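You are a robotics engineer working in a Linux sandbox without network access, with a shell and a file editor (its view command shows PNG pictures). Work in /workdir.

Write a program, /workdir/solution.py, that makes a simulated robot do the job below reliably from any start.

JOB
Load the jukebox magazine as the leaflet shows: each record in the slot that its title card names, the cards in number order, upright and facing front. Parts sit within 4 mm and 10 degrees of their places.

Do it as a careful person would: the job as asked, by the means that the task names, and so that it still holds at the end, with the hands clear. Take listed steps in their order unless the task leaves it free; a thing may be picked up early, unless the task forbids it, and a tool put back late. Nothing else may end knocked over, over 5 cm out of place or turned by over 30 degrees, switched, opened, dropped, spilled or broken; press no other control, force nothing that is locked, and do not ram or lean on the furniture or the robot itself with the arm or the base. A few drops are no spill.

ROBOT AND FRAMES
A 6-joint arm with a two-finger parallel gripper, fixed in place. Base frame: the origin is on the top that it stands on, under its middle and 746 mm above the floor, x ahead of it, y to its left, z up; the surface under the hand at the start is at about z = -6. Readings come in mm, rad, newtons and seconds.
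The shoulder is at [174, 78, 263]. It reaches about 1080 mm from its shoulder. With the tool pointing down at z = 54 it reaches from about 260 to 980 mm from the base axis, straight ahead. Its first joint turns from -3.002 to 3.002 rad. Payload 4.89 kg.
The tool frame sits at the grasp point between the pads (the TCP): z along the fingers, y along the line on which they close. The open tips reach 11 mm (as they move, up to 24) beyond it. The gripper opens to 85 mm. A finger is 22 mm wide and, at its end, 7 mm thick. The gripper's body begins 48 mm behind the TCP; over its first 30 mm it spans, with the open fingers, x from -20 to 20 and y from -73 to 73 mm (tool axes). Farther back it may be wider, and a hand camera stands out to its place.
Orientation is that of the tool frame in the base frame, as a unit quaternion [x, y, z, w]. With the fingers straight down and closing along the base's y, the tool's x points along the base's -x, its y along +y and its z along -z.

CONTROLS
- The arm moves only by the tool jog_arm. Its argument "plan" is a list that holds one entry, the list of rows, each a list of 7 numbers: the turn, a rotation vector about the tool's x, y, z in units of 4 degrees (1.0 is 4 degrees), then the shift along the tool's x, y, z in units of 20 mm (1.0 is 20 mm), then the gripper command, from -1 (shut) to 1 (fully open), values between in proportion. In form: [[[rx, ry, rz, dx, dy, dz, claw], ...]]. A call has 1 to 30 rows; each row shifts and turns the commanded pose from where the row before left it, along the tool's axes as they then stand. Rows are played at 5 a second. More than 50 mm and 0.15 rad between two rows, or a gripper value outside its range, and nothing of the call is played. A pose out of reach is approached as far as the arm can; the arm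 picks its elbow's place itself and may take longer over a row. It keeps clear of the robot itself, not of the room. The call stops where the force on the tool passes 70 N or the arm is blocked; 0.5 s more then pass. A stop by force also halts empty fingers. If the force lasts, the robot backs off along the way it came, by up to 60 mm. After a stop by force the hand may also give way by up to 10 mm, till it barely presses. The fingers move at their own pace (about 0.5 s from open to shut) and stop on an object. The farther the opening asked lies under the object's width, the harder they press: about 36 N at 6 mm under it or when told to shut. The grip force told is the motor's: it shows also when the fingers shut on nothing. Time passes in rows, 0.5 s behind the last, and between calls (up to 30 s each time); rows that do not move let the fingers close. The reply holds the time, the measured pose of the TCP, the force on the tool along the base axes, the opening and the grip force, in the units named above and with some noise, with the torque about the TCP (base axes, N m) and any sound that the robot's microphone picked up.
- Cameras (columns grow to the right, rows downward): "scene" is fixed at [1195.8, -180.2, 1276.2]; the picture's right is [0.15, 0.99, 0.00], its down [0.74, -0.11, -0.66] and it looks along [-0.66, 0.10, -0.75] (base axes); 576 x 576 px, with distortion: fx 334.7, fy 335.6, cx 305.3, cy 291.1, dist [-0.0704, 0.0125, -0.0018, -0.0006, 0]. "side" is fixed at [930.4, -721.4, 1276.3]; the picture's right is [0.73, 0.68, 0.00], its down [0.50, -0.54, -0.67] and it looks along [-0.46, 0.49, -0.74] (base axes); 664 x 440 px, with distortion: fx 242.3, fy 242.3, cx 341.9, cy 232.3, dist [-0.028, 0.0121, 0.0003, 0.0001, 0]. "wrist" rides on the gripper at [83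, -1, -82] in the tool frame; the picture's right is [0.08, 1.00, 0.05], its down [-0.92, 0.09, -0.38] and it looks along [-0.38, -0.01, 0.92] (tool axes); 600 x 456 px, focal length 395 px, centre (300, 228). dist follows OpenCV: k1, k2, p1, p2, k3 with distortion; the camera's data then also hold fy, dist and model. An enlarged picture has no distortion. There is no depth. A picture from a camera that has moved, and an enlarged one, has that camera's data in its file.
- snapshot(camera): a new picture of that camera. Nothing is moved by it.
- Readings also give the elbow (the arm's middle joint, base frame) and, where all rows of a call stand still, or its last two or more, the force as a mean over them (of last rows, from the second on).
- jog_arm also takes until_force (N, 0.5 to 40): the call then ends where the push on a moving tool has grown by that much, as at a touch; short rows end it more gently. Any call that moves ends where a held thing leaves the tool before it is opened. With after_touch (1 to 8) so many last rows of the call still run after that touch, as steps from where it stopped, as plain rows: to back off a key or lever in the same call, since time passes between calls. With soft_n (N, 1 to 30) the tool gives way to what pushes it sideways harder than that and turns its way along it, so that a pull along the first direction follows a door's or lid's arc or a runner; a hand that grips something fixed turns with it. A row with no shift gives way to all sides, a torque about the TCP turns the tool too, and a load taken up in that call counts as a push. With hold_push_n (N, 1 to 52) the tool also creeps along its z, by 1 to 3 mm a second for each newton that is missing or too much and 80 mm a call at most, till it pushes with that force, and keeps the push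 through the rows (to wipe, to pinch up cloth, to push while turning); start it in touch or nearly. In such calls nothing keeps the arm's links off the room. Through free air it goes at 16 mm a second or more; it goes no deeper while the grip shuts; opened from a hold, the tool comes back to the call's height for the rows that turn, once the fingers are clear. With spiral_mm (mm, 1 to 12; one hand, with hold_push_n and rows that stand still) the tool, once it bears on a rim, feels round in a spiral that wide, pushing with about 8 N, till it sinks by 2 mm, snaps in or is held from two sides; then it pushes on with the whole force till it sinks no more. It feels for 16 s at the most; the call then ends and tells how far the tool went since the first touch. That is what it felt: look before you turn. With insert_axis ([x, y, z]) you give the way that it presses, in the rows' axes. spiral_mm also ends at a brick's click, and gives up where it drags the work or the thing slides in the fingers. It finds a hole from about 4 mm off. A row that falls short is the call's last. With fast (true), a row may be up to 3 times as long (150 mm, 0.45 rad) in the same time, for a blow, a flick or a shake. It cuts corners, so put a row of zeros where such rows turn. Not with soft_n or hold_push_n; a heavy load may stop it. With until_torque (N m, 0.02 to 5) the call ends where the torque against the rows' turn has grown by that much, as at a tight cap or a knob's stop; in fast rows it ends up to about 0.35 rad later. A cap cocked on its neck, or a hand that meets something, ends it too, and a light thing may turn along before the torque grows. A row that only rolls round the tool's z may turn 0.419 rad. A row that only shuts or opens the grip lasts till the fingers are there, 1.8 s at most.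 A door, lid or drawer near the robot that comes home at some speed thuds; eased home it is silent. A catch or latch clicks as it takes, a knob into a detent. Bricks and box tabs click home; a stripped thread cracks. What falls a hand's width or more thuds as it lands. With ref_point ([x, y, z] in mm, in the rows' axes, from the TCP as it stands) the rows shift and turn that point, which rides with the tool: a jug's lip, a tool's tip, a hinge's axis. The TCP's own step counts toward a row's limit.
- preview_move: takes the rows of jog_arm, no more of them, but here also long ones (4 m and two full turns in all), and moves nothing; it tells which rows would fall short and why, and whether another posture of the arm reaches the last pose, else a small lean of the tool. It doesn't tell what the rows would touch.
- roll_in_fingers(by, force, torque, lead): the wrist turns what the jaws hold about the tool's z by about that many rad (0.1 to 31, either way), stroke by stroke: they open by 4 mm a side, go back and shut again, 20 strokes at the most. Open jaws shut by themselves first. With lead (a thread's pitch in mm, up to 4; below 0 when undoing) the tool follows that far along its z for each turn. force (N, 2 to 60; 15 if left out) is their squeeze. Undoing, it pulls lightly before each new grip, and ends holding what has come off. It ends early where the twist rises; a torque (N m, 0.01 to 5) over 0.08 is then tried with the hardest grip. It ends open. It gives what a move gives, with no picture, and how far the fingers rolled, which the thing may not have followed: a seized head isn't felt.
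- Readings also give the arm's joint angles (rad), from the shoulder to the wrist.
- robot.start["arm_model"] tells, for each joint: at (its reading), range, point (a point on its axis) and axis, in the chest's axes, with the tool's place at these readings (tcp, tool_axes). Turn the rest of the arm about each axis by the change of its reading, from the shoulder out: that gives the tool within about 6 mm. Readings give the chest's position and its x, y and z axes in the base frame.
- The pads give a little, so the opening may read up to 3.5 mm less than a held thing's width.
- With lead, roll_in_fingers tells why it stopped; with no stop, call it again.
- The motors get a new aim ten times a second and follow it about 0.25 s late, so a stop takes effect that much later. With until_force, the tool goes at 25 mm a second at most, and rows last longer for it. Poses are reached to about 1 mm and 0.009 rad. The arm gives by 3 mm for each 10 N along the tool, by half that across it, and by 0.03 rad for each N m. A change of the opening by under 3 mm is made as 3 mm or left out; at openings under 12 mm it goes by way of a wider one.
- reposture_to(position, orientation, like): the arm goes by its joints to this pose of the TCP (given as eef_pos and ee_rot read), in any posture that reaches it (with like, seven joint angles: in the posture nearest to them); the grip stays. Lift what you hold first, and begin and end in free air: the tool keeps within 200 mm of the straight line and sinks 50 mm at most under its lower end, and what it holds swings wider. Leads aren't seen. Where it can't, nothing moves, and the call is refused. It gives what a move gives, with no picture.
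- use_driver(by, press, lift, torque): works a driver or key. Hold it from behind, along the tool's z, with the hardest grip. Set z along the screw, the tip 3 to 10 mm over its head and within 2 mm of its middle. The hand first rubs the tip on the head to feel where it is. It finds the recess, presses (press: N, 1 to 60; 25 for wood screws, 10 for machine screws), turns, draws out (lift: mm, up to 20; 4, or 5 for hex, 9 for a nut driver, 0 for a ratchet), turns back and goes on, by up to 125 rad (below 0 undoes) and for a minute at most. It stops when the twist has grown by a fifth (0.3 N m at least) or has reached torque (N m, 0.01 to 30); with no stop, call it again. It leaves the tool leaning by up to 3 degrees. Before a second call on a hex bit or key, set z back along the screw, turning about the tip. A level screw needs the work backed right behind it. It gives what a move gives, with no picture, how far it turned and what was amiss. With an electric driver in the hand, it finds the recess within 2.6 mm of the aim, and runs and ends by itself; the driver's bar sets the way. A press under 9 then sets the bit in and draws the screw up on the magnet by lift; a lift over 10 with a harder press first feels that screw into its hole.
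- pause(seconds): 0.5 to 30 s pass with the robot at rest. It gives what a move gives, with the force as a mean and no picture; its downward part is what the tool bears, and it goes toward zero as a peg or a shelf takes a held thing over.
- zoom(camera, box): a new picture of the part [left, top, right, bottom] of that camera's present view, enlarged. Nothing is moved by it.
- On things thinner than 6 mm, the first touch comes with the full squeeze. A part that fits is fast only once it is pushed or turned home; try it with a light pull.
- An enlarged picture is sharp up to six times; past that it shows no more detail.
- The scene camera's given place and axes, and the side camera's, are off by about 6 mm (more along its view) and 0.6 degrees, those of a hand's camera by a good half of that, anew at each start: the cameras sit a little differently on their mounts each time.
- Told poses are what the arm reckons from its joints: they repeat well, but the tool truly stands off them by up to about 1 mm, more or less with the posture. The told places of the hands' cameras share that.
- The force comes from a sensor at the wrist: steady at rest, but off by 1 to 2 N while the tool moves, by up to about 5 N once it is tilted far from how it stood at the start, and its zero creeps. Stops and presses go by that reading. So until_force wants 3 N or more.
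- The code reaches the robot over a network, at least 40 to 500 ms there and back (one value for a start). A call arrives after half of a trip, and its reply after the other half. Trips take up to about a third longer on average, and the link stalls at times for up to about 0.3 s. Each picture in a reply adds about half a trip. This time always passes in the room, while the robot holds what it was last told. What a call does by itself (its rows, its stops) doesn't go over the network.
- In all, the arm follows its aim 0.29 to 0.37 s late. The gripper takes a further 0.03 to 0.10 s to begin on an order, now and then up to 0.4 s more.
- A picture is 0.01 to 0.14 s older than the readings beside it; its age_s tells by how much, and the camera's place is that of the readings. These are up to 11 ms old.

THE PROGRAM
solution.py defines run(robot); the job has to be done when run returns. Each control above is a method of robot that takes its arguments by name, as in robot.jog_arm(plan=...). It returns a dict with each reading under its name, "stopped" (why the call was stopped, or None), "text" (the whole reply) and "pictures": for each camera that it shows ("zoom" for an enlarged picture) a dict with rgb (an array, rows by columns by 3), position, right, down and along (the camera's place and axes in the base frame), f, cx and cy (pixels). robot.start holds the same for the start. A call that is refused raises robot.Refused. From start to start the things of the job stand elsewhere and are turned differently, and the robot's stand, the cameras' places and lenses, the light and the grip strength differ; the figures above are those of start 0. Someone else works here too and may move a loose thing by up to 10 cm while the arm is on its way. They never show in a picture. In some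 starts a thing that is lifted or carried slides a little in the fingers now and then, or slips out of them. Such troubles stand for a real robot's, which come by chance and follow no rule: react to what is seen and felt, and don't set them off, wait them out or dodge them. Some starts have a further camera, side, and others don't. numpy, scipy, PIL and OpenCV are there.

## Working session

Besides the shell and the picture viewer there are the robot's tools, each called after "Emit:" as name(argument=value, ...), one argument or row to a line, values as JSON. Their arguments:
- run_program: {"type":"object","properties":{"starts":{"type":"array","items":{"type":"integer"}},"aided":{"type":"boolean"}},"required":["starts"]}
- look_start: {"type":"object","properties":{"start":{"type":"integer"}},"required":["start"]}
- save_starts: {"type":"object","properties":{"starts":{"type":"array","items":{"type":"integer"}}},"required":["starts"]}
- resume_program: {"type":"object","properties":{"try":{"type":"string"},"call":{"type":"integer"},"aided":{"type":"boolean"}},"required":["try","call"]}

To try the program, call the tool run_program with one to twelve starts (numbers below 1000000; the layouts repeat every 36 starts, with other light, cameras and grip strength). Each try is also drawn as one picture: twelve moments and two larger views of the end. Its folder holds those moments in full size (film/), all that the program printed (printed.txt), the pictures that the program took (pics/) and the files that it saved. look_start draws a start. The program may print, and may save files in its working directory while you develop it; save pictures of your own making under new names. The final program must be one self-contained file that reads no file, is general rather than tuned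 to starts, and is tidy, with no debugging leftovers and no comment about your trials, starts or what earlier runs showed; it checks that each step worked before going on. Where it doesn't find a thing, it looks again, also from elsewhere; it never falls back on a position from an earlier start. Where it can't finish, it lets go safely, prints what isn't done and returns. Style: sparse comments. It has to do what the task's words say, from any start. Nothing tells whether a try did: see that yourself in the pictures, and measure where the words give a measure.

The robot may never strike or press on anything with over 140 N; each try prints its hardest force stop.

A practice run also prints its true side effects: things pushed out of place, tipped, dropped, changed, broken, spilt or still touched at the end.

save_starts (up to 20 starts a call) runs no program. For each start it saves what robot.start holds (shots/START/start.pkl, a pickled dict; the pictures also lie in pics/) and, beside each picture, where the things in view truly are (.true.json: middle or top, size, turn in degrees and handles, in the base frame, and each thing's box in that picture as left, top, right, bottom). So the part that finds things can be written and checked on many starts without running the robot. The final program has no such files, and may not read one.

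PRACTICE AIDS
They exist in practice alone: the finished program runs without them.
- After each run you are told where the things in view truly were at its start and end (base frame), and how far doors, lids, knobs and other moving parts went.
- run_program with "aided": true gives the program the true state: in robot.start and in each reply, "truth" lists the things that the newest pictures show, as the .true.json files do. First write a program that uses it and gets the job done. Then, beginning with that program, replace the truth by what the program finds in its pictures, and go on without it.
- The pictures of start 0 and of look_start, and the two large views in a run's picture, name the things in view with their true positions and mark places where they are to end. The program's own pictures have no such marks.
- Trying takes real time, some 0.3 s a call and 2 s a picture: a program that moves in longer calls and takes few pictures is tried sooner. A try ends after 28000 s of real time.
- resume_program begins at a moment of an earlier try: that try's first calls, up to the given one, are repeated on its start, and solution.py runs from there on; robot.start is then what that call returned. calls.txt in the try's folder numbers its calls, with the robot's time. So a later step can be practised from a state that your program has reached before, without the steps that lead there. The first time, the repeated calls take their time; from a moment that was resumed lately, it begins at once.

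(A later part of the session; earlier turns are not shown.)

Emit:
run_program(
  starts=[3000,3001,3002,3003,3004,3005,3006,3007,3008,3009,3010,3011],
)

```text
start 3000: the program ran to its end; ended at 721 s after 407 calls; force stops 0; side effects: none; picture: runs/044_start3000/film.png
truly, at the start (base frame, mm): red record middle [368.0, -750.0, 109.0], turned 94.0 degrees; red title card middle [337.0, -262.0, 29.0], turned 94.0 degrees; yellow record middle [281.0, -735.0, 109.0], turned -86.0 degrees; yellow title card middle [447.0, -143.0, 29.0], turned 94.0 degrees; green record middle [499.0, -773.0, 109.0], turned -86.0 degrees; green title card middle [396.0, -258.0, 29.0], turned 94.0 degrees; blue record middle [412.0, -758.0, 109.0], turned 94.0 degrees; blue title card middle [329.0, -151.0, 29.0], turned 94.0 degrees; orange record middle [324.0, -742.0, 109.0], turned 94.0 degrees; orange title card middle [388.0, -147.0, 29.0], turned 94.0 degrees; purple record middle [455.0, -766.0, 109.0], turned 94.0 degrees; purple title card middle [454.0, -254.0, 29.0], turned 94.0 degrees; magazine leaflet middle [54.0, -541.0, 125.0], turned 96.0 degrees; record magazine middle [366.0, -477.0, 34.0], turned 93.0 degrees
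truly, at the end (base frame, mm): red record middle [324.0, -596.0, 109.0], turned 3.0 degrees; red title card middle [441.0, -568.0, 57.0], turned 93.0 degrees; yellow record middle [321.0, -545.0, 108.0], turned -177.0 degrees; yellow title card middle [438.0, -473.0, 57.0], turned 93.0 degrees; green record middle [320.0, -519.0, 108.0], turned -177.0 degrees; green title card middle [431.0, -380.0, 57.0], turned 93.0 degrees; blue record middle [317.0, -466.0, 108.0], turned 3.0 degrees; blue title card middle [485.0, -565.0, 31.0], turned 93.0 degrees; orange record middle [314.0, -416.0, 108.0], turned 3.0 degrees; orange title card middle [479.0, -471.0, 31.0], turned 93.0 degrees; purple record middle [311.0, -364.0, 109.0], turned 3.0 degrees; purple title card middle [473.0, -376.0, 31.0], turned 93.0 degrees; record magazine middle [366.0, -477.0, 34.0], turned 93.0 degrees

start 3001: the program ran to its end; ended at 982 s after 491 calls; force stops 0; side effects: none; picture: runs/044_start3001/film.png
truly, at the start (base frame, mm): red record middle [285.0, -823.0, 90.0], turned 89.0 degrees; red title card middle [298.0, -326.0, 20.0], turned 89.0 degrees; yellow record middle [397.0, -852.0, 90.0], turned 89.0 degrees; green record middle [210.0, -803.0, 90.0], turned 89.0 degrees; green title card middle [350.0, -327.0, 20.0], turned 89.0 degrees; blue record middle [322.0, -832.0, 90.0], turned 89.0 degrees; blue title card middle [299.0, -229.0, 20.0], turned 89.0 degrees; orange record middle [247.0, -813.0, 90.0], turned 89.0 degrees; orange title card middle [351.0, -229.0, 20.0], turned 89.0 degrees; purple record middle [359.0, -842.0, 90.0], turned 89.0 degrees; purple title card middle [401.0, -328.0, 20.0], turned 89.0 degrees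; magazine leaflet middle [14.0, -632.0, 122.0], turned 78.0 degrees
truly, at the end (base frame, mm): red record middle [290.0, -661.0, 90.0], turned 11.0 degrees; red title card middle [391.0, -625.0, 44.0], turned 101.0 degrees; yellow record middle [282.0, -619.0, 90.0], turned 11.0 degrees; yellow title card middle [374.0, -544.0, 45.0], turned 101.0 degrees; green record middle [278.0, -596.0, 90.0], turned 11.0 degrees; green title card middle [358.0, -463.0, 45.0], turned 101.0 degrees; blue record middle [270.0, -553.0, 90.0], turned 11.0 degrees; blue title card middle [426.0, -619.0, 22.0], turned 101.0 degrees; orange record middle [261.0, -509.0, 90.0], turned 11.0 degrees; orange title card middle [412.0, -537.0, 22.0], turned 101.0 degrees; purple record middle [252.0, -463.0, 90.0], turned 11.0 degrees; purple title card middle [395.0, -455.0, 22.0], turned 101.0 degrees; record magazine middle [314.0, -555.0, 25.0], turned 101.0 degrees
blue card: it slipped out of the fingers

start 3002: the program ran to its end; ended at 703 s after 401 calls; force stops 0; side effects: none; picture: runs/044_start3002/film.png
truly, at the start (base frame, mm): red record middle [738.0, -437.0, 102.0], turned 128.0 degrees; red title card middle [438.0, -50.0, 22.0], turned 128.0 degrees; yellow record middle [859.0, -383.0, 102.0], turned 128.0 degrees; yellow title card middle [463.0, 111.0, 22.0], turned 128.0 degrees; green record middle [656.0, -473.0, 102.0], turned 128.0 degrees; green title card middle [485.0, -14.0, 22.0], turned 128.0 degrees; blue record middle [778.0, -419.0, 102.0], turned 128.0 degrees; blue title card middle [369.0, 38.0, 22.0], turned 128.0 degrees; orange record middle [697.0, -454.0, 102.0], turned 128.0 degrees; orange title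 card middle [416.0, 74.0, 22.0], turned 128.0 degrees; purple record middle [818.0, -401.0, 102.0], turned 128.0 degrees; purple title card middle [532.0, 22.0, 22.0], turned 128.0 degrees
truly, at the end (base frame, mm): red record middle [619.0, -329.0, 102.0], turned 30.0 degrees; red title card middle [714.0, -251.0, 50.0], turned 120.0 degrees; yellow record middle [594.0, -286.0, 102.0], turned 30.0 degrees; yellow title card middle [664.0, -170.0, 50.0], turned 120.0 degrees; green record middle [580.0, -262.0, 102.0], turned 30.0 degrees; green title card middle [616.0, -89.0, 50.0], turned 120.0 degrees; blue record middle [554.0, -218.0, 102.0], turned 30.0 degrees; blue title card middle [749.0, -230.0, 24.0], turned 120.0 degrees; orange record middle [529.0, -175.0, 102.0], turned 30.0 degrees; orange title card middle [703.0, -148.0, 24.0], turned 120.0 degrees; purple record middle [503.0, -130.0, 102.0], turned 30.0 degrees; purple title card middle [654.0, -67.0, 24.0], turned 120.0 degrees; record magazine middle [604.0, -206.0, 27.0], turned 120.0 degrees

start 3003: the program ran to its end; ended at 581 s after 399 calls; force stops 0; side effects: none; picture: runs/044_start3003/film.png
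truly, at the start (base frame, mm): red record middle [710.0, -279.0, 102.0], turned 139.0 degrees; red title card middle [344.0, 48.0, 25.0], turned 139.0 degrees; yellow record middle [816.0, -206.0, 102.0], turned 139.0 degrees; yellow title card middle [339.0, 205.0, 25.0], turned 139.0 degrees; green record middle [640.0, -327.0, 102.0], turned 139.0 degrees; green title card middle [382.0, 91.0, 25.0], turned 139.0 degrees; blue record middle [745.0, -255.0, 102.0], turned 139.0 degrees; blue title card middle [263.0, 120.0, 25.0], turned 139.0 degrees; orange record middle [675.0, -303.0, 102.0], turned 139.0 degrees; orange title card middle [301.0, 162.0, 25.0], turned 139.0 degrees; purple record middle [780.0, -231.0, 102.0], turned 139.0 degrees; purple title card middle [419.0, 134.0, 25.0], turned 139.0 degrees; magazine leaflet middle [327.0, -343.0, 127.0], turned 142.0 degrees; record magazine middle [525.0, -81.0, 30.0], turned 139.0 degrees
truly, at the end (base frame, mm): red record middle [577.0, -190.0, 102.0], turned 49.0 degrees; red title card middle [640.0, -90.0, 52.0], turned 138.0 degrees; yellow record middle [540.0, -158.0, 102.0], turned 49.0 degrees; yellow title card middle [571.0, -30.0, 52.0], turned 139.0 degrees; green record middle [522.0, -141.0, 102.0], turned 48.0 degrees; green title card middle [503.0, 31.0, 52.0], turned 139.0 degrees; blue record middle [484.0, -108.0, 102.0], turned 49.0 degrees; blue title card middle [666.0, -60.0, 27.0], turned 139.0 degrees; orange record middle [448.0, -76.0, 102.0], turned 49.0 degrees; orange title card middle [598.0, 2.0, 27.0], turned 139.0 degrees; purple record middle [409.0, -42.0, 102.0], turned 49.0 degrees; purple title card middle [529.0, 61.0, 27.0], turned 139.0 degrees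; record magazine middle [525.0, -81.0, 30.0], turned 139.0 degrees

start 3004: the program ran to its end; ended at 650 s after 404 calls; force stops 0; side effects: none; picture: runs/044_start3004/film.png
truly, at the start (base frame, mm): red record middle [735.0, -456.0, 100.0], turned 128.0 degrees; red title card middle [434.0, -66.0, 24.0], turned 128.0 degrees; yellow record middle [850.0, -404.0, 100.0], turned 128.0 degrees; yellow title card middle [457.0, 87.0, 24.0], turned 128.0 degrees; green record middle [657.0, -490.0, 100.0], turned 128.0 degrees; green title card middle [478.0, -32.0, 24.0], turned 128.0 degrees; blue record middle [773.0, -438.0, 100.0], turned 128.0 degrees; blue title card middle [368.0, 17.0, 24.0], turned 128.0 degrees; orange record middle [696.0, -473.0, 100.0], turned 128.0 degrees; orange title card middle [412.0, 52.0, 24.0], turned 128.0 degrees; purple record middle [812.0, -421.0, 100.0], turned 128.0 degrees; purple title card middle [522.0, 3.0, 24.0], turned 128.0 degrees; record magazine middle [588.0, -227.0, 29.0], turned 128.0 degrees; magazine leaflet middle [318.0, -293.0, 137.0], turned 129.0 degrees
truly, at the end (base frame, mm): red record middle [619.0, -343.0, 100.0], turned 38.0 degrees; red title card middle [696.0, -257.0, 51.0], turned 128.0 degrees; yellow record middle [589.0, -304.0, 100.0], turned 38.0 degrees; yellow title card middle [642.0, -186.0, 50.0], turned 128.0 degrees; green record middle [574.0, -285.0, 100.0], turned 38.0 degrees; green title card middle [587.0, -115.0, 50.0], turned 128.0 degrees; blue record middle [542.0, -245.0, 100.0], turned 38.0 degrees; blue title card middle [729.0, -232.0, 26.0], turned 128.0 degrees; orange record middle [512.0, -207.0, 100.0], turned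 38.0 degrees; orange title card middle [674.0, -161.0, 26.0], turned 128.0 degrees; purple record middle [483.0, -169.0, 100.0], turned 38.0 degrees; purple title card middle [617.0, -90.0, 26.0], turned 128.0 degrees; record magazine middle [588.0, -227.0, 29.0], turned 128.0 degrees; magazine leaflet middle [318.0, -293.0, 137.0], turned 129.0 degrees

start 3005: the program ran to its end; ended at 644 s after 412 calls; force stops 0; side effects: none; picture: runs/044_start3005/film.png
truly, at the start (base frame, mm): red record middle [683.0, -316.0, 96.0], turned 130.0 degrees; red title card middle [371.0, 70.0, 25.0], turned 130.0 degrees; yellow record middle [788.0, -265.0, 96.0], turned 130.0 degrees; yellow title card middle [388.0, 212.0, 25.0], turned 130.0 degrees; green record middle [612.0, -349.0, 96.0], turned 130.0 degrees; green title card middle [411.0, 103.0, 25.0], turned 130.0 degrees; blue record middle [718.0, -299.0, 96.0], turned 130.0 degrees; blue title card middle [308.0, 146.0, 25.0], turned 130.0 degrees; orange record middle [647.0, -333.0, 96.0], turned 130.0 degrees; orange title card middle [348.0, 179.0, 25.0], turned 130.0 degrees; purple record middle [753.0, -282.0, 96.0], turned 130.0 degrees; purple title card middle [451.0, 137.0, 25.0], turned 130.0 degrees; record magazine middle [526.0, -95.0, 30.0], turned 133.0 degrees
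truly, at the end (base frame, mm): red record middle [564.0, -200.0, 96.0], turned 42.0 degrees; red title card middle [629.0, -115.0, 50.0], turned 133.0 degrees; yellow record middle [533.0, -166.0, 96.0], turned 42.0 degrees; yellow title card middle [573.0, -52.0, 50.0], turned 133.0 degrees; green record middle [518.0, -149.0, 96.0], turned 42.0 degrees; green title card middle [517.0, 10.0, 50.0], turned 133.0 degrees; blue record middle [487.0, -116.0, 96.0], turned 42.0 degrees; blue title card middle [657.0, -89.0, 27.0], turned 133.0 degrees; orange record middle [456.0, -82.0, 96.0], turned 42.0 degrees; orange title card middle [601.0, -26.0, 27.0], turned 133.0 degrees; purple record middle [426.0, -49.0, 96.0], turned 42.0 degrees; purple title card middle [544.0, 33.0, 27.0], turned 133.0 degrees; record magazine middle [526.0, -95.0, 30.0], turned 133.0 degrees

start 3006: the program ran to its end; ended at 615 s after 404 calls; force stops 0; side effects: none; picture: runs/044_start3006/film.png
truly, at the start (base frame, mm): red record middle [775.0, -244.0, 91.0], turned 140.0 degrees; red title card middle [400.0, 79.0, 18.0], turned 140.0 degrees; yellow record middle [873.0, -173.0, 91.0], turned 140.0 degrees; yellow title card middle [391.0, 226.0, 18.0], turned 140.0 degrees; green record middle [710.0, -291.0, 91.0], turned 140.0 degrees; green title card middle [434.0, 120.0, 18.0], turned 140.0 degrees; blue record middle [807.0, -220.0, 91.0], turned 140.0 degrees; blue title card middle [322.0, 144.0, 18.0], turned 140.0 degrees; orange record middle [742.0, -268.0, 91.0], turned 140.0 degrees; orange title card middle [357.0, 185.0, 18.0], turned 140.0 degrees; purple record middle [840.0, -197.0, 91.0], turned 140.0 degrees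; purple title card middle [469.0, 161.0, 18.0], turned 140.0 degrees
truly, at the end (base frame, mm): red record middle [597.0, -162.0, 91.0], turned 24.0 degrees; red title card middle [688.0, -102.0, 43.0], turned 114.0 degrees; yellow record middle [578.0, -119.0, 90.0], turned 24.0 degrees; yellow title card middle [655.0, -23.0, 43.0], turned 114.0 degrees; green record middle [568.0, -98.0, 90.0], turned 24.0 degrees; green title card middle [619.0, 55.0, 43.0], turned 114.0 degrees; blue record middle [550.0, -57.0, 90.0], turned 24.0 degrees; blue title card middle [724.0, -84.0, 20.0], turned 114.0 degrees; orange record middle [530.0, -12.0, 90.0], turned 24.0 degrees; orange title card middle [690.0, -7.0, 20.0], turned 114.0 degrees; purple record middle [512.0, 30.0, 90.0], turned 24.0 degrees; purple title card middle [656.0, 71.0, 20.0], turned 114.0 degrees; record magazine middle [595.0, -49.0, 23.0], turned 114.0 degrees

start 3007: the program ran to its end; ended at 1245 s after 725 calls; force stops 0; side effects: none; picture: runs/044_start3007/film.png
truly, at the start (base frame, mm): red record middle [685.0, -302.0, 96.0], turned 136.0 degrees; red title card middle [332.0, 40.0, 20.0], turned 136.0 degrees; yellow record middle [791.0, -235.0, 96.0], turned 136.0 degrees; yellow title card middle [332.0, 194.0, 20.0], turned 136.0 degrees; green record middle [614.0, -347.0, 96.0], turned 136.0 degrees; green title card middle [370.0, 81.0, 20.0], turned 136.0 degrees; blue record middle [721.0, -280.0, 96.0], turned 136.0 degrees; blue title card middle [255.0, 113.0, 20.0], turned 136.0 degrees; orange record middle [649.0, -325.0, 96.0], turned 136.0 degrees; orange title card middle [293.0, 154.0, 20.0], turned 136.0 degrees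; purple record middle [756.0, -257.0, 96.0], turned 136.0 degrees; purple title card middle [409.0, 121.0, 20.0], turned 136.0 degrees; magazine leaflet middle [300.0, -263.0, 127.0], turned 136.0 degrees; record magazine middle [507.0, -98.0, 25.0], turned 136.0 degrees
truly, at the end (base frame, mm): red record middle [555.0, -204.0, 96.0], turned 47.0 degrees; red title card middle [619.0, -110.0, 47.0], turned 137.0 degrees; yellow record middle [520.0, -171.0, 96.0], turned 47.0 degrees; yellow title card middle [555.0, -47.0, 47.0], turned 137.0 degrees; green record middle [503.0, -156.0, 96.0], turned 47.0 degrees; green title card middle [489.0, 15.0, 47.0], turned 137.0 degrees; blue record middle [469.0, -124.0, 96.0], turned 47.0 degrees; blue title card middle [648.0, -79.0, 22.0], turned 137.0 degrees; orange record middle [432.0, -89.0, 96.0], turned 47.0 degrees; orange title card middle [583.0, -17.0, 22.0], turned 137.0 degrees; purple record middle [395.0, -55.0, 96.0], turned 47.0 degrees; purple title card middle [517.0, 44.0, 22.0], turned 137.0 degrees; record magazine middle [508.0, -96.0, 25.0], turned 137.0 degrees
green card: it slipped out of the fingers
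blue card: it slipped out of the fingers

start 3008: the program ran to its end; ended at 667 s after 402 calls; force stops 0; side effects: none; picture: runs/044_start3008/film.png
truly, at the start (base frame, mm): red record middle [791.0, -221.0, 90.0], turned 140.0 degrees; red title card middle [414.0, 100.0, 18.0], turned 140.0 degrees; yellow record middle [889.0, -149.0, 90.0], turned 140.0 degrees; yellow title card middle [405.0, 247.0, 18.0], turned 140.0 degrees; green record middle [726.0, -268.0, 90.0], turned 140.0 degrees; green title card middle [449.0, 141.0, 18.0], turned 140.0 degrees; blue record middle [823.0, -198.0, 90.0], turned 140.0 degrees; blue title card middle [336.0, 165.0, 18.0], turned 140.0 degrees; orange record middle [758.0, -245.0, 90.0], turned 140.0 degrees; orange title card middle [371.0, 206.0, 18.0], turned 140.0 degrees; purple record middle [856.0, -173.0, 90.0], turned 140.0 degrees; purple title card middle [483.0, 182.0, 18.0], turned 140.0 degrees
truly, at the end (base frame, mm): red record middle [640.0, -139.0, 90.0], turned 47.0 degrees; red title card middle [700.0, -47.0, 43.0], turned 136.0 degrees; yellow record middle [607.0, -107.0, 90.0], turned 46.0 degrees; yellow title card middle [639.0, 14.0, 43.0], turned 136.0 degrees; green record middle [587.0, -89.0, 90.0], turned 46.0 degrees; green title card middle [576.0, 73.0, 43.0], turned 136.0 degrees; blue record middle [555.0, -58.0, 90.0], turned 46.0 degrees; blue title card middle [727.0, -18.0, 20.0], turned 136.0 degrees; orange record middle [521.0, -26.0, 90.0], turned 46.0 degrees; orange title card middle [666.0, 42.0, 20.0], turned 137.0 degrees; purple record middle [487.0, 6.0, 90.0], turned 46.0 degrees; purple title card middle [603.0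, 100.0, 20.0], turned 136.0 degrees; record magazine middle [594.0, -34.0, 22.0], turned 136.0 degrees

start 3009: the program ran to its end; ended at 668 s after 411 calls; force stops 0; side effects: none; picture: runs/044_start3009/film.png
truly, at the start (base frame, mm): red record middle [767.0, -393.0, 98.0], turned 130.0 degrees; red title card middle [456.0, -15.0, 20.0], turned 130.0 degrees; yellow record middle [885.0, -337.0, 98.0], turned 130.0 degrees; yellow title card middle [475.0, 144.0, 20.0], turned 130.0 degrees; green record middle [688.0, -431.0, 98.0], turned 130.0 degrees; green title card middle [501.0, 22.0, 20.0], turned 130.0 degrees; blue record middle [807.0, -374.0, 98.0], turned 130.0 degrees; blue title card middle [386.0, 70.0, 20.0], turned 130.0 degrees; orange record middle [727.0, -413.0, 98.0], turned 130.0 degrees; orange title card middle [431.0, 107.0, 20.0], turned 130.0 degrees; purple record middle [846.0, -355.0, 98.0], turned 130.0 degrees; purple title card middle [545.0, 59.0, 20.0], turned 130.0 degrees; record magazine middle [610.0, -174.0, 25.0], turned 118.0 degrees
truly, at the end (base frame, mm): red record middle [620.0, -297.0, 98.0], turned 28.0 degrees; red title card middle [714.0, -225.0, 47.0], turned 118.0 degrees; yellow record middle [597.0, -252.0, 98.0], turned 28.0 degrees; yellow title card middle [671.0, -142.0, 47.0], turned 118.0 degrees; green record middle [584.0, -228.0, 98.0], turned 28.0 degrees; green title card middle [628.0, -61.0, 47.0], turned 118.0 degrees; blue record middle [561.0, -185.0, 98.0], turned 28.0 degrees; blue title card middle [751.0, -205.0, 22.0], turned 118.0 degrees; orange record middle [537.0, -139.0, 98.0], turned 28.0 degrees; orange title card middle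 [708.0, -123.0, 22.0], turned 118.0 degrees; purple record middle [515.0, -96.0, 98.0], turned 28.0 degrees; purple title card middle [666.0, -41.0, 22.0], turned 118.0 degrees; record magazine middle [610.0, -174.0, 25.0], turned 118.0 degrees

start 3010: the program ran to its end; ended at 816 s after 432 calls; force stops 0; side effects: none; picture: runs/044_start3010/film.png
truly, at the start (base frame, mm): red record middle [304.0, -816.0, 104.0], turned 90.0 degrees; red title card middle [307.0, -326.0, 25.0], turned 90.0 degrees; yellow record middle [429.0, -848.0, 104.0], turned 90.0 degrees; yellow title card middle [423.0, -217.0, 25.0], turned 90.0 degrees; green record middle [219.0, -795.0, 104.0], turned 90.0 degrees; green title card middle [365.0, -326.0, 25.0], turned 90.0 degrees; blue record middle [346.0, -827.0, 104.0], turned 90.0 degrees; blue title card middle [307.0, -216.0, 25.0], turned 90.0 degrees; orange record middle [261.0, -805.0, 104.0], turned 90.0 degrees; orange title card middle [365.0, -217.0, 25.0], turned 90.0 degrees; purple record middle [388.0, -837.0, 104.0], turned 90.0 degrees; purple title card middle [423.0, -327.0, 25.0], turned 90.0 degrees
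truly, at the end (base frame, mm): red record middle [271.0, -659.0, 104.0], turned -6.0 degrees; red title card middle [391.0, -651.0, 53.0], turned 84.0 degrees; yellow record middle [277.0, -608.0, 103.0], turned -6.0 degrees; yellow title card middle [400.0, -559.0, 53.0], turned 84.0 degrees; green record middle [279.0, -584.0, 104.0], turned -7.0 degrees; green title card middle [410.0, -467.0, 53.0], turned 84.0 degrees; blue record middle [285.0, -532.0, 104.0], turned -7.0 degrees; blue title card middle [433.0, -656.0, 27.0], turned 84.0 degrees; orange record middle [291.0, -484.0, 104.0], turned -7.0 degrees; orange title card middle [442.0, -564.0, 27.0], turned 84.0 degrees; purple record middle [297.0, -432.0, 104.0], turned -7.0 degrees; purple title card middle [452.0, -471.0, 27.0], turned 84.0 degrees; record magazine middle [332.0, -550.0, 30.0], turned 84.0 degrees
orange card: it had shifted in the fingers

start 3011: the program ran to its end; ended at 624 s after 404 calls; force stops 0; side effects: none; picture: runs/044_start3011/film.png
truly, at the start (base frame, mm): red record middle [775.0, -359.0, 107.0], turned 134.0 degrees; red title card middle [439.0, -3.0, 27.0], turned 134.0 degrees; yellow record middle [890.0, -293.0, 107.0], turned 134.0 degrees; yellow title card middle [448.0, 159.0, 27.0], turned 134.0 degrees; green record middle [698.0, -402.0, 107.0], turned 134.0 degrees; green title card middle [482.0, 37.0, 27.0], turned 134.0 degrees; blue record middle [813.0, -337.0, 107.0], turned 134.0 degrees; blue title card middle [362.0, 77.0, 27.0], turned 134.0 degrees; orange record middle [736.0, -381.0, 107.0], turned 134.0 degrees; orange title card middle [405.0, 118.0, 27.0], turned 134.0 degrees; purple record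 middle [852.0, -315.0, 107.0], turned 134.0 degrees; purple title card middle [525.0, 78.0, 27.0], turned 134.0 degrees; magazine leaflet middle [363.0, -320.0, 128.0], turned 147.0 degrees
truly, at the end (base frame, mm): red record middle [656.0, -259.0, 107.0], turned 41.0 degrees; red title card middle [730.0, -163.0, 55.0], turned 131.0 degrees; yellow record middle [622.0, -220.0, 107.0], turned 41.0 degrees; yellow title card middle [669.0, -93.0, 55.0], turned 131.0 degrees; green record middle [605.0, -201.0, 107.0], turned 41.0 degrees; green title card middle [607.0, -21.0, 55.0], turned 131.0 degrees; blue record middle [569.0, -159.0, 107.0], turned 41.0 degrees; blue title card middle [763.0, -136.0, 29.0], turned 131.0 degrees; orange record middle [535.0, -120.0, 107.0], turned 41.0 degrees; orange title card middle [703.0, -63.0, 29.0], turned 131.0 degrees; purple record middle [503.0, -83.0, 107.0], turned 41.0 degrees; purple title card middle [640.0, 7.0, 29.0], turned 131.0 degrees; record magazine middle [616.0, -138.0, 32.0], turned 131.0 degrees
```

```bash
cd /workdir && cat dev/score.py && python3 dev/score.py <<'E'
3000 324 -596 109 3 441 -568 57 93 321 -545 108 -177 438 -473 57 93 320 -519 108 -177 431 -380 57 93 317 -466 108 3 485 -565 31 93 314 -416 108 3 479 -471 31 93 311 -364 109 3 473 -376 31 93 366 -477 34 93
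3001 290 -661 90 11 391 -625 44 101 282 -619 90 11 374 -544 45 101 278 -596 90 11 358 -463 45 101 270 -553 90 11 426 -619 22 101 261 -509 90 11 412 -537 22 101 252 -463 90 11 395 -455 22 101 314 -555 25 101
3002 619 -329 102 30 714 -251 50 120 594 -286 102 30 664 -170 50 120 580 -262 102 30 616 -89 50 120 554 -218 102 30 749 -230 24 120 529 -175 102 30 703 -148 24 120 503 -130 102 30 654 -67 24 120 604 -206 27 120
3003 577 -190 102 49 640 -90 52 138 540 -158 102 49 571 -30 52 139 522 -141 102 48 503 31 52 139 484 -108 102 49 666 -60 27 139 448 -76 102 49 598 2 27 139 409 -42 102 49 529 61 27 139 525 -81 30 139
3004 619 -343 100 38 696 -257 51 128 589 -304 100 38 642 -186 50 128 574 -285 100 38 587 -115 50 128 542 -245 100 38 729 -232 26 128 512 -207 100 38 674 -161 26 128 483 -169 100 38 617 -90 26 128 588 -227 29 128
3005 564 -200 96 42 629 -115 50 133 533 -166 96 42 573 -52 50 133 518 -149 96 42 517 10 50 133 487 -116 96 42 657 -89 27 133 456 -82 96 42 601 -26 27 133 426 -49 96 42 544 33 27 133 526 -95 30 133
3006 597 -162 91 24 688 -102 43 114 578 -119 90 24 655 -23 43 114 568 -98 90 24 619 55 43 114 550 -57 90 24 724 -84 20 114 530 -12 90 24 690 -7 20 114 512 30 90 24 656 71 20 114 595 -49 23 114
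3007 555 -204 96 47 619 -110 47 137 520 -171 96 47 555 -47 47 137 503 -156 96 47 489 15 47 137 469 -124 96 47 648 -79 22 137 432 -89 96 47 583 -17 22 137 395 -55 96 47 517 44 22 137 508 -96 25 137
3008 640 -139 90 47 700 -47 43 136 607 -107 90 46 639 14 43 136 587 -89 90 46 576 73 43 136 555 -58 90 46 727 -18 20 136 521 -26 90 46 666 42 20 137 487 6 90 46 603 100 20 136 594 -34 22 136
3009 620 -297 98 28 714 -225 47 118 597 -252 98 28 671 -142 47 118 584 -228 98 28 628 -61 47 118 561 -185 98 28 751 -205 22 118 537 -139 98 28 708 -123 22 118 515 -96 98 28 666 -41 22 118 610 -174 25 118
3010 271 -659 104 -6 391 -651 53 84 277 -608 103 -6 400 -559 53 84 279 -584 104 -7 410 -467 53 84 285 -532 104 -7 433 -656 27 84 291 -484 104 -7 442 -564 27 84 297 -432 104 -7 452 -471 27 84 332 -550 30 84
3011 656 -259 107 41 730 -163 55 131 622 -220 107 41 669 -93 55 131 605 -201 107 41 607 -21 55 131 569 -159 107 41 763 -136 29 131 535 -120 107 41 703 -63 29 131 503 -83 107 41 640 7 29 131 616 -138 32 131
E
python3 - <<'E'
import glob,cv2,numpy as np
ims=[]
for d in sorted(glob.glob('/workdir/runs/044_*')):
    f=sorted(glob.glob(d+'/pics/*zoom*.png'),key=lambda f:int(f.split('/')[-1].split('_')[0]))
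    im=cv2.resize(cv2.imread(f[-2]),(420,320)); cv2.putText(im,d[-4:],(5,22),0,0.7,(0,255,255),2); ims.append(im)
cv2.imwrite('/tmp/end44.png',np.vstack([np.hstack(ims[i:i+4]) for i in (0,4,8)]))
E
```

```text
"""score.py < lines 'start magx magy magz yaw ; 12 x (x y z yaw)' : distance of each part from its place"""
import sys, numpy as np
from scipy.optimize import least_squares
sys.path.insert(0,'/workdir'); import solution as S
N=[1,3,4,6,8,10]
model=np.array([p for n,q in zip(N,S.POCKETS) for p in (S.MARKS[n-1]+[0,85.8,S.RECORD_HEIGHT],q)],float)+[0,-40.2,28.3]
for l in sys.stdin:
    v=np.array(l.split(),float); st,m,P=v[0],v[-4:],v[1:-4].reshape(12,4)
    def res(x): return (P[:,:3]-m[:3])@S.about_z(np.radians(m[3]+x[0]))-x[1]*model
    x=least_squares(lambda x:res(x).ravel(),[0,1],bounds=([-.5,.9],[.5,1.1])).x; d=np.linalg.norm(res(x),axis=1)
    yaw=abs((P[:,3]+[90,0]*6-m[3]+180)%360-180)
    print(int(st),'scale %.3f records %.1f cards %.1f mm, yaw %d'%(x[1],d[::2].max(),d[1::2].max(),yaw.max()), res(x)[d.argmax()].round(1))
3000 scale 1.071 records 1.1 cards 1.6 mm, yaw 180 [-0.8  1.2  0.8]
3001 scale 0.936 records 1.6 cards 1.9 mm, yaw 0 [-1.4  1.3 -0. ]
3002 scale 1.073 records 2.5 cards 1.8 mm, yaw 0 [2.4 0.1 0.7]
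3003 scale 1.037 records 1.2 cards 1.3 mm, yaw 1 [-0.8 -0.8  0.5]
3004 scale 1.023 records 1.9 cards 1.8 mm, yaw 0 [1.7 0.7 0.1]
3005 scale 0.949 records 1.3 cards 1.7 mm, yaw 1 [-1.3  1.1  0. ]
3006 scale 0.972 records 1.8 cards 1.7 mm, yaw 0 [ 1.7  0.3 -0.4]
3007 scale 1.020 records 3.2 cards 1.9 mm, yaw 0 [-3.1  0.6  0.3]
3008 scale 0.978 records 2.4 cards 1.4 mm, yaw 1 [2.4 0.1 0.3]
3009 scale 1.049 records 2.0 cards 1.4 mm, yaw 0 [1.8 0.8 0.3]
3010 scale 1.055 records 2.5 cards 2.6 mm, yaw 1 [-1.5  1.7  1.2]
3011 scale 1.075 records 2.2 cards 1.9 mm, yaw 0 [2.1 0.4 0.5]
```

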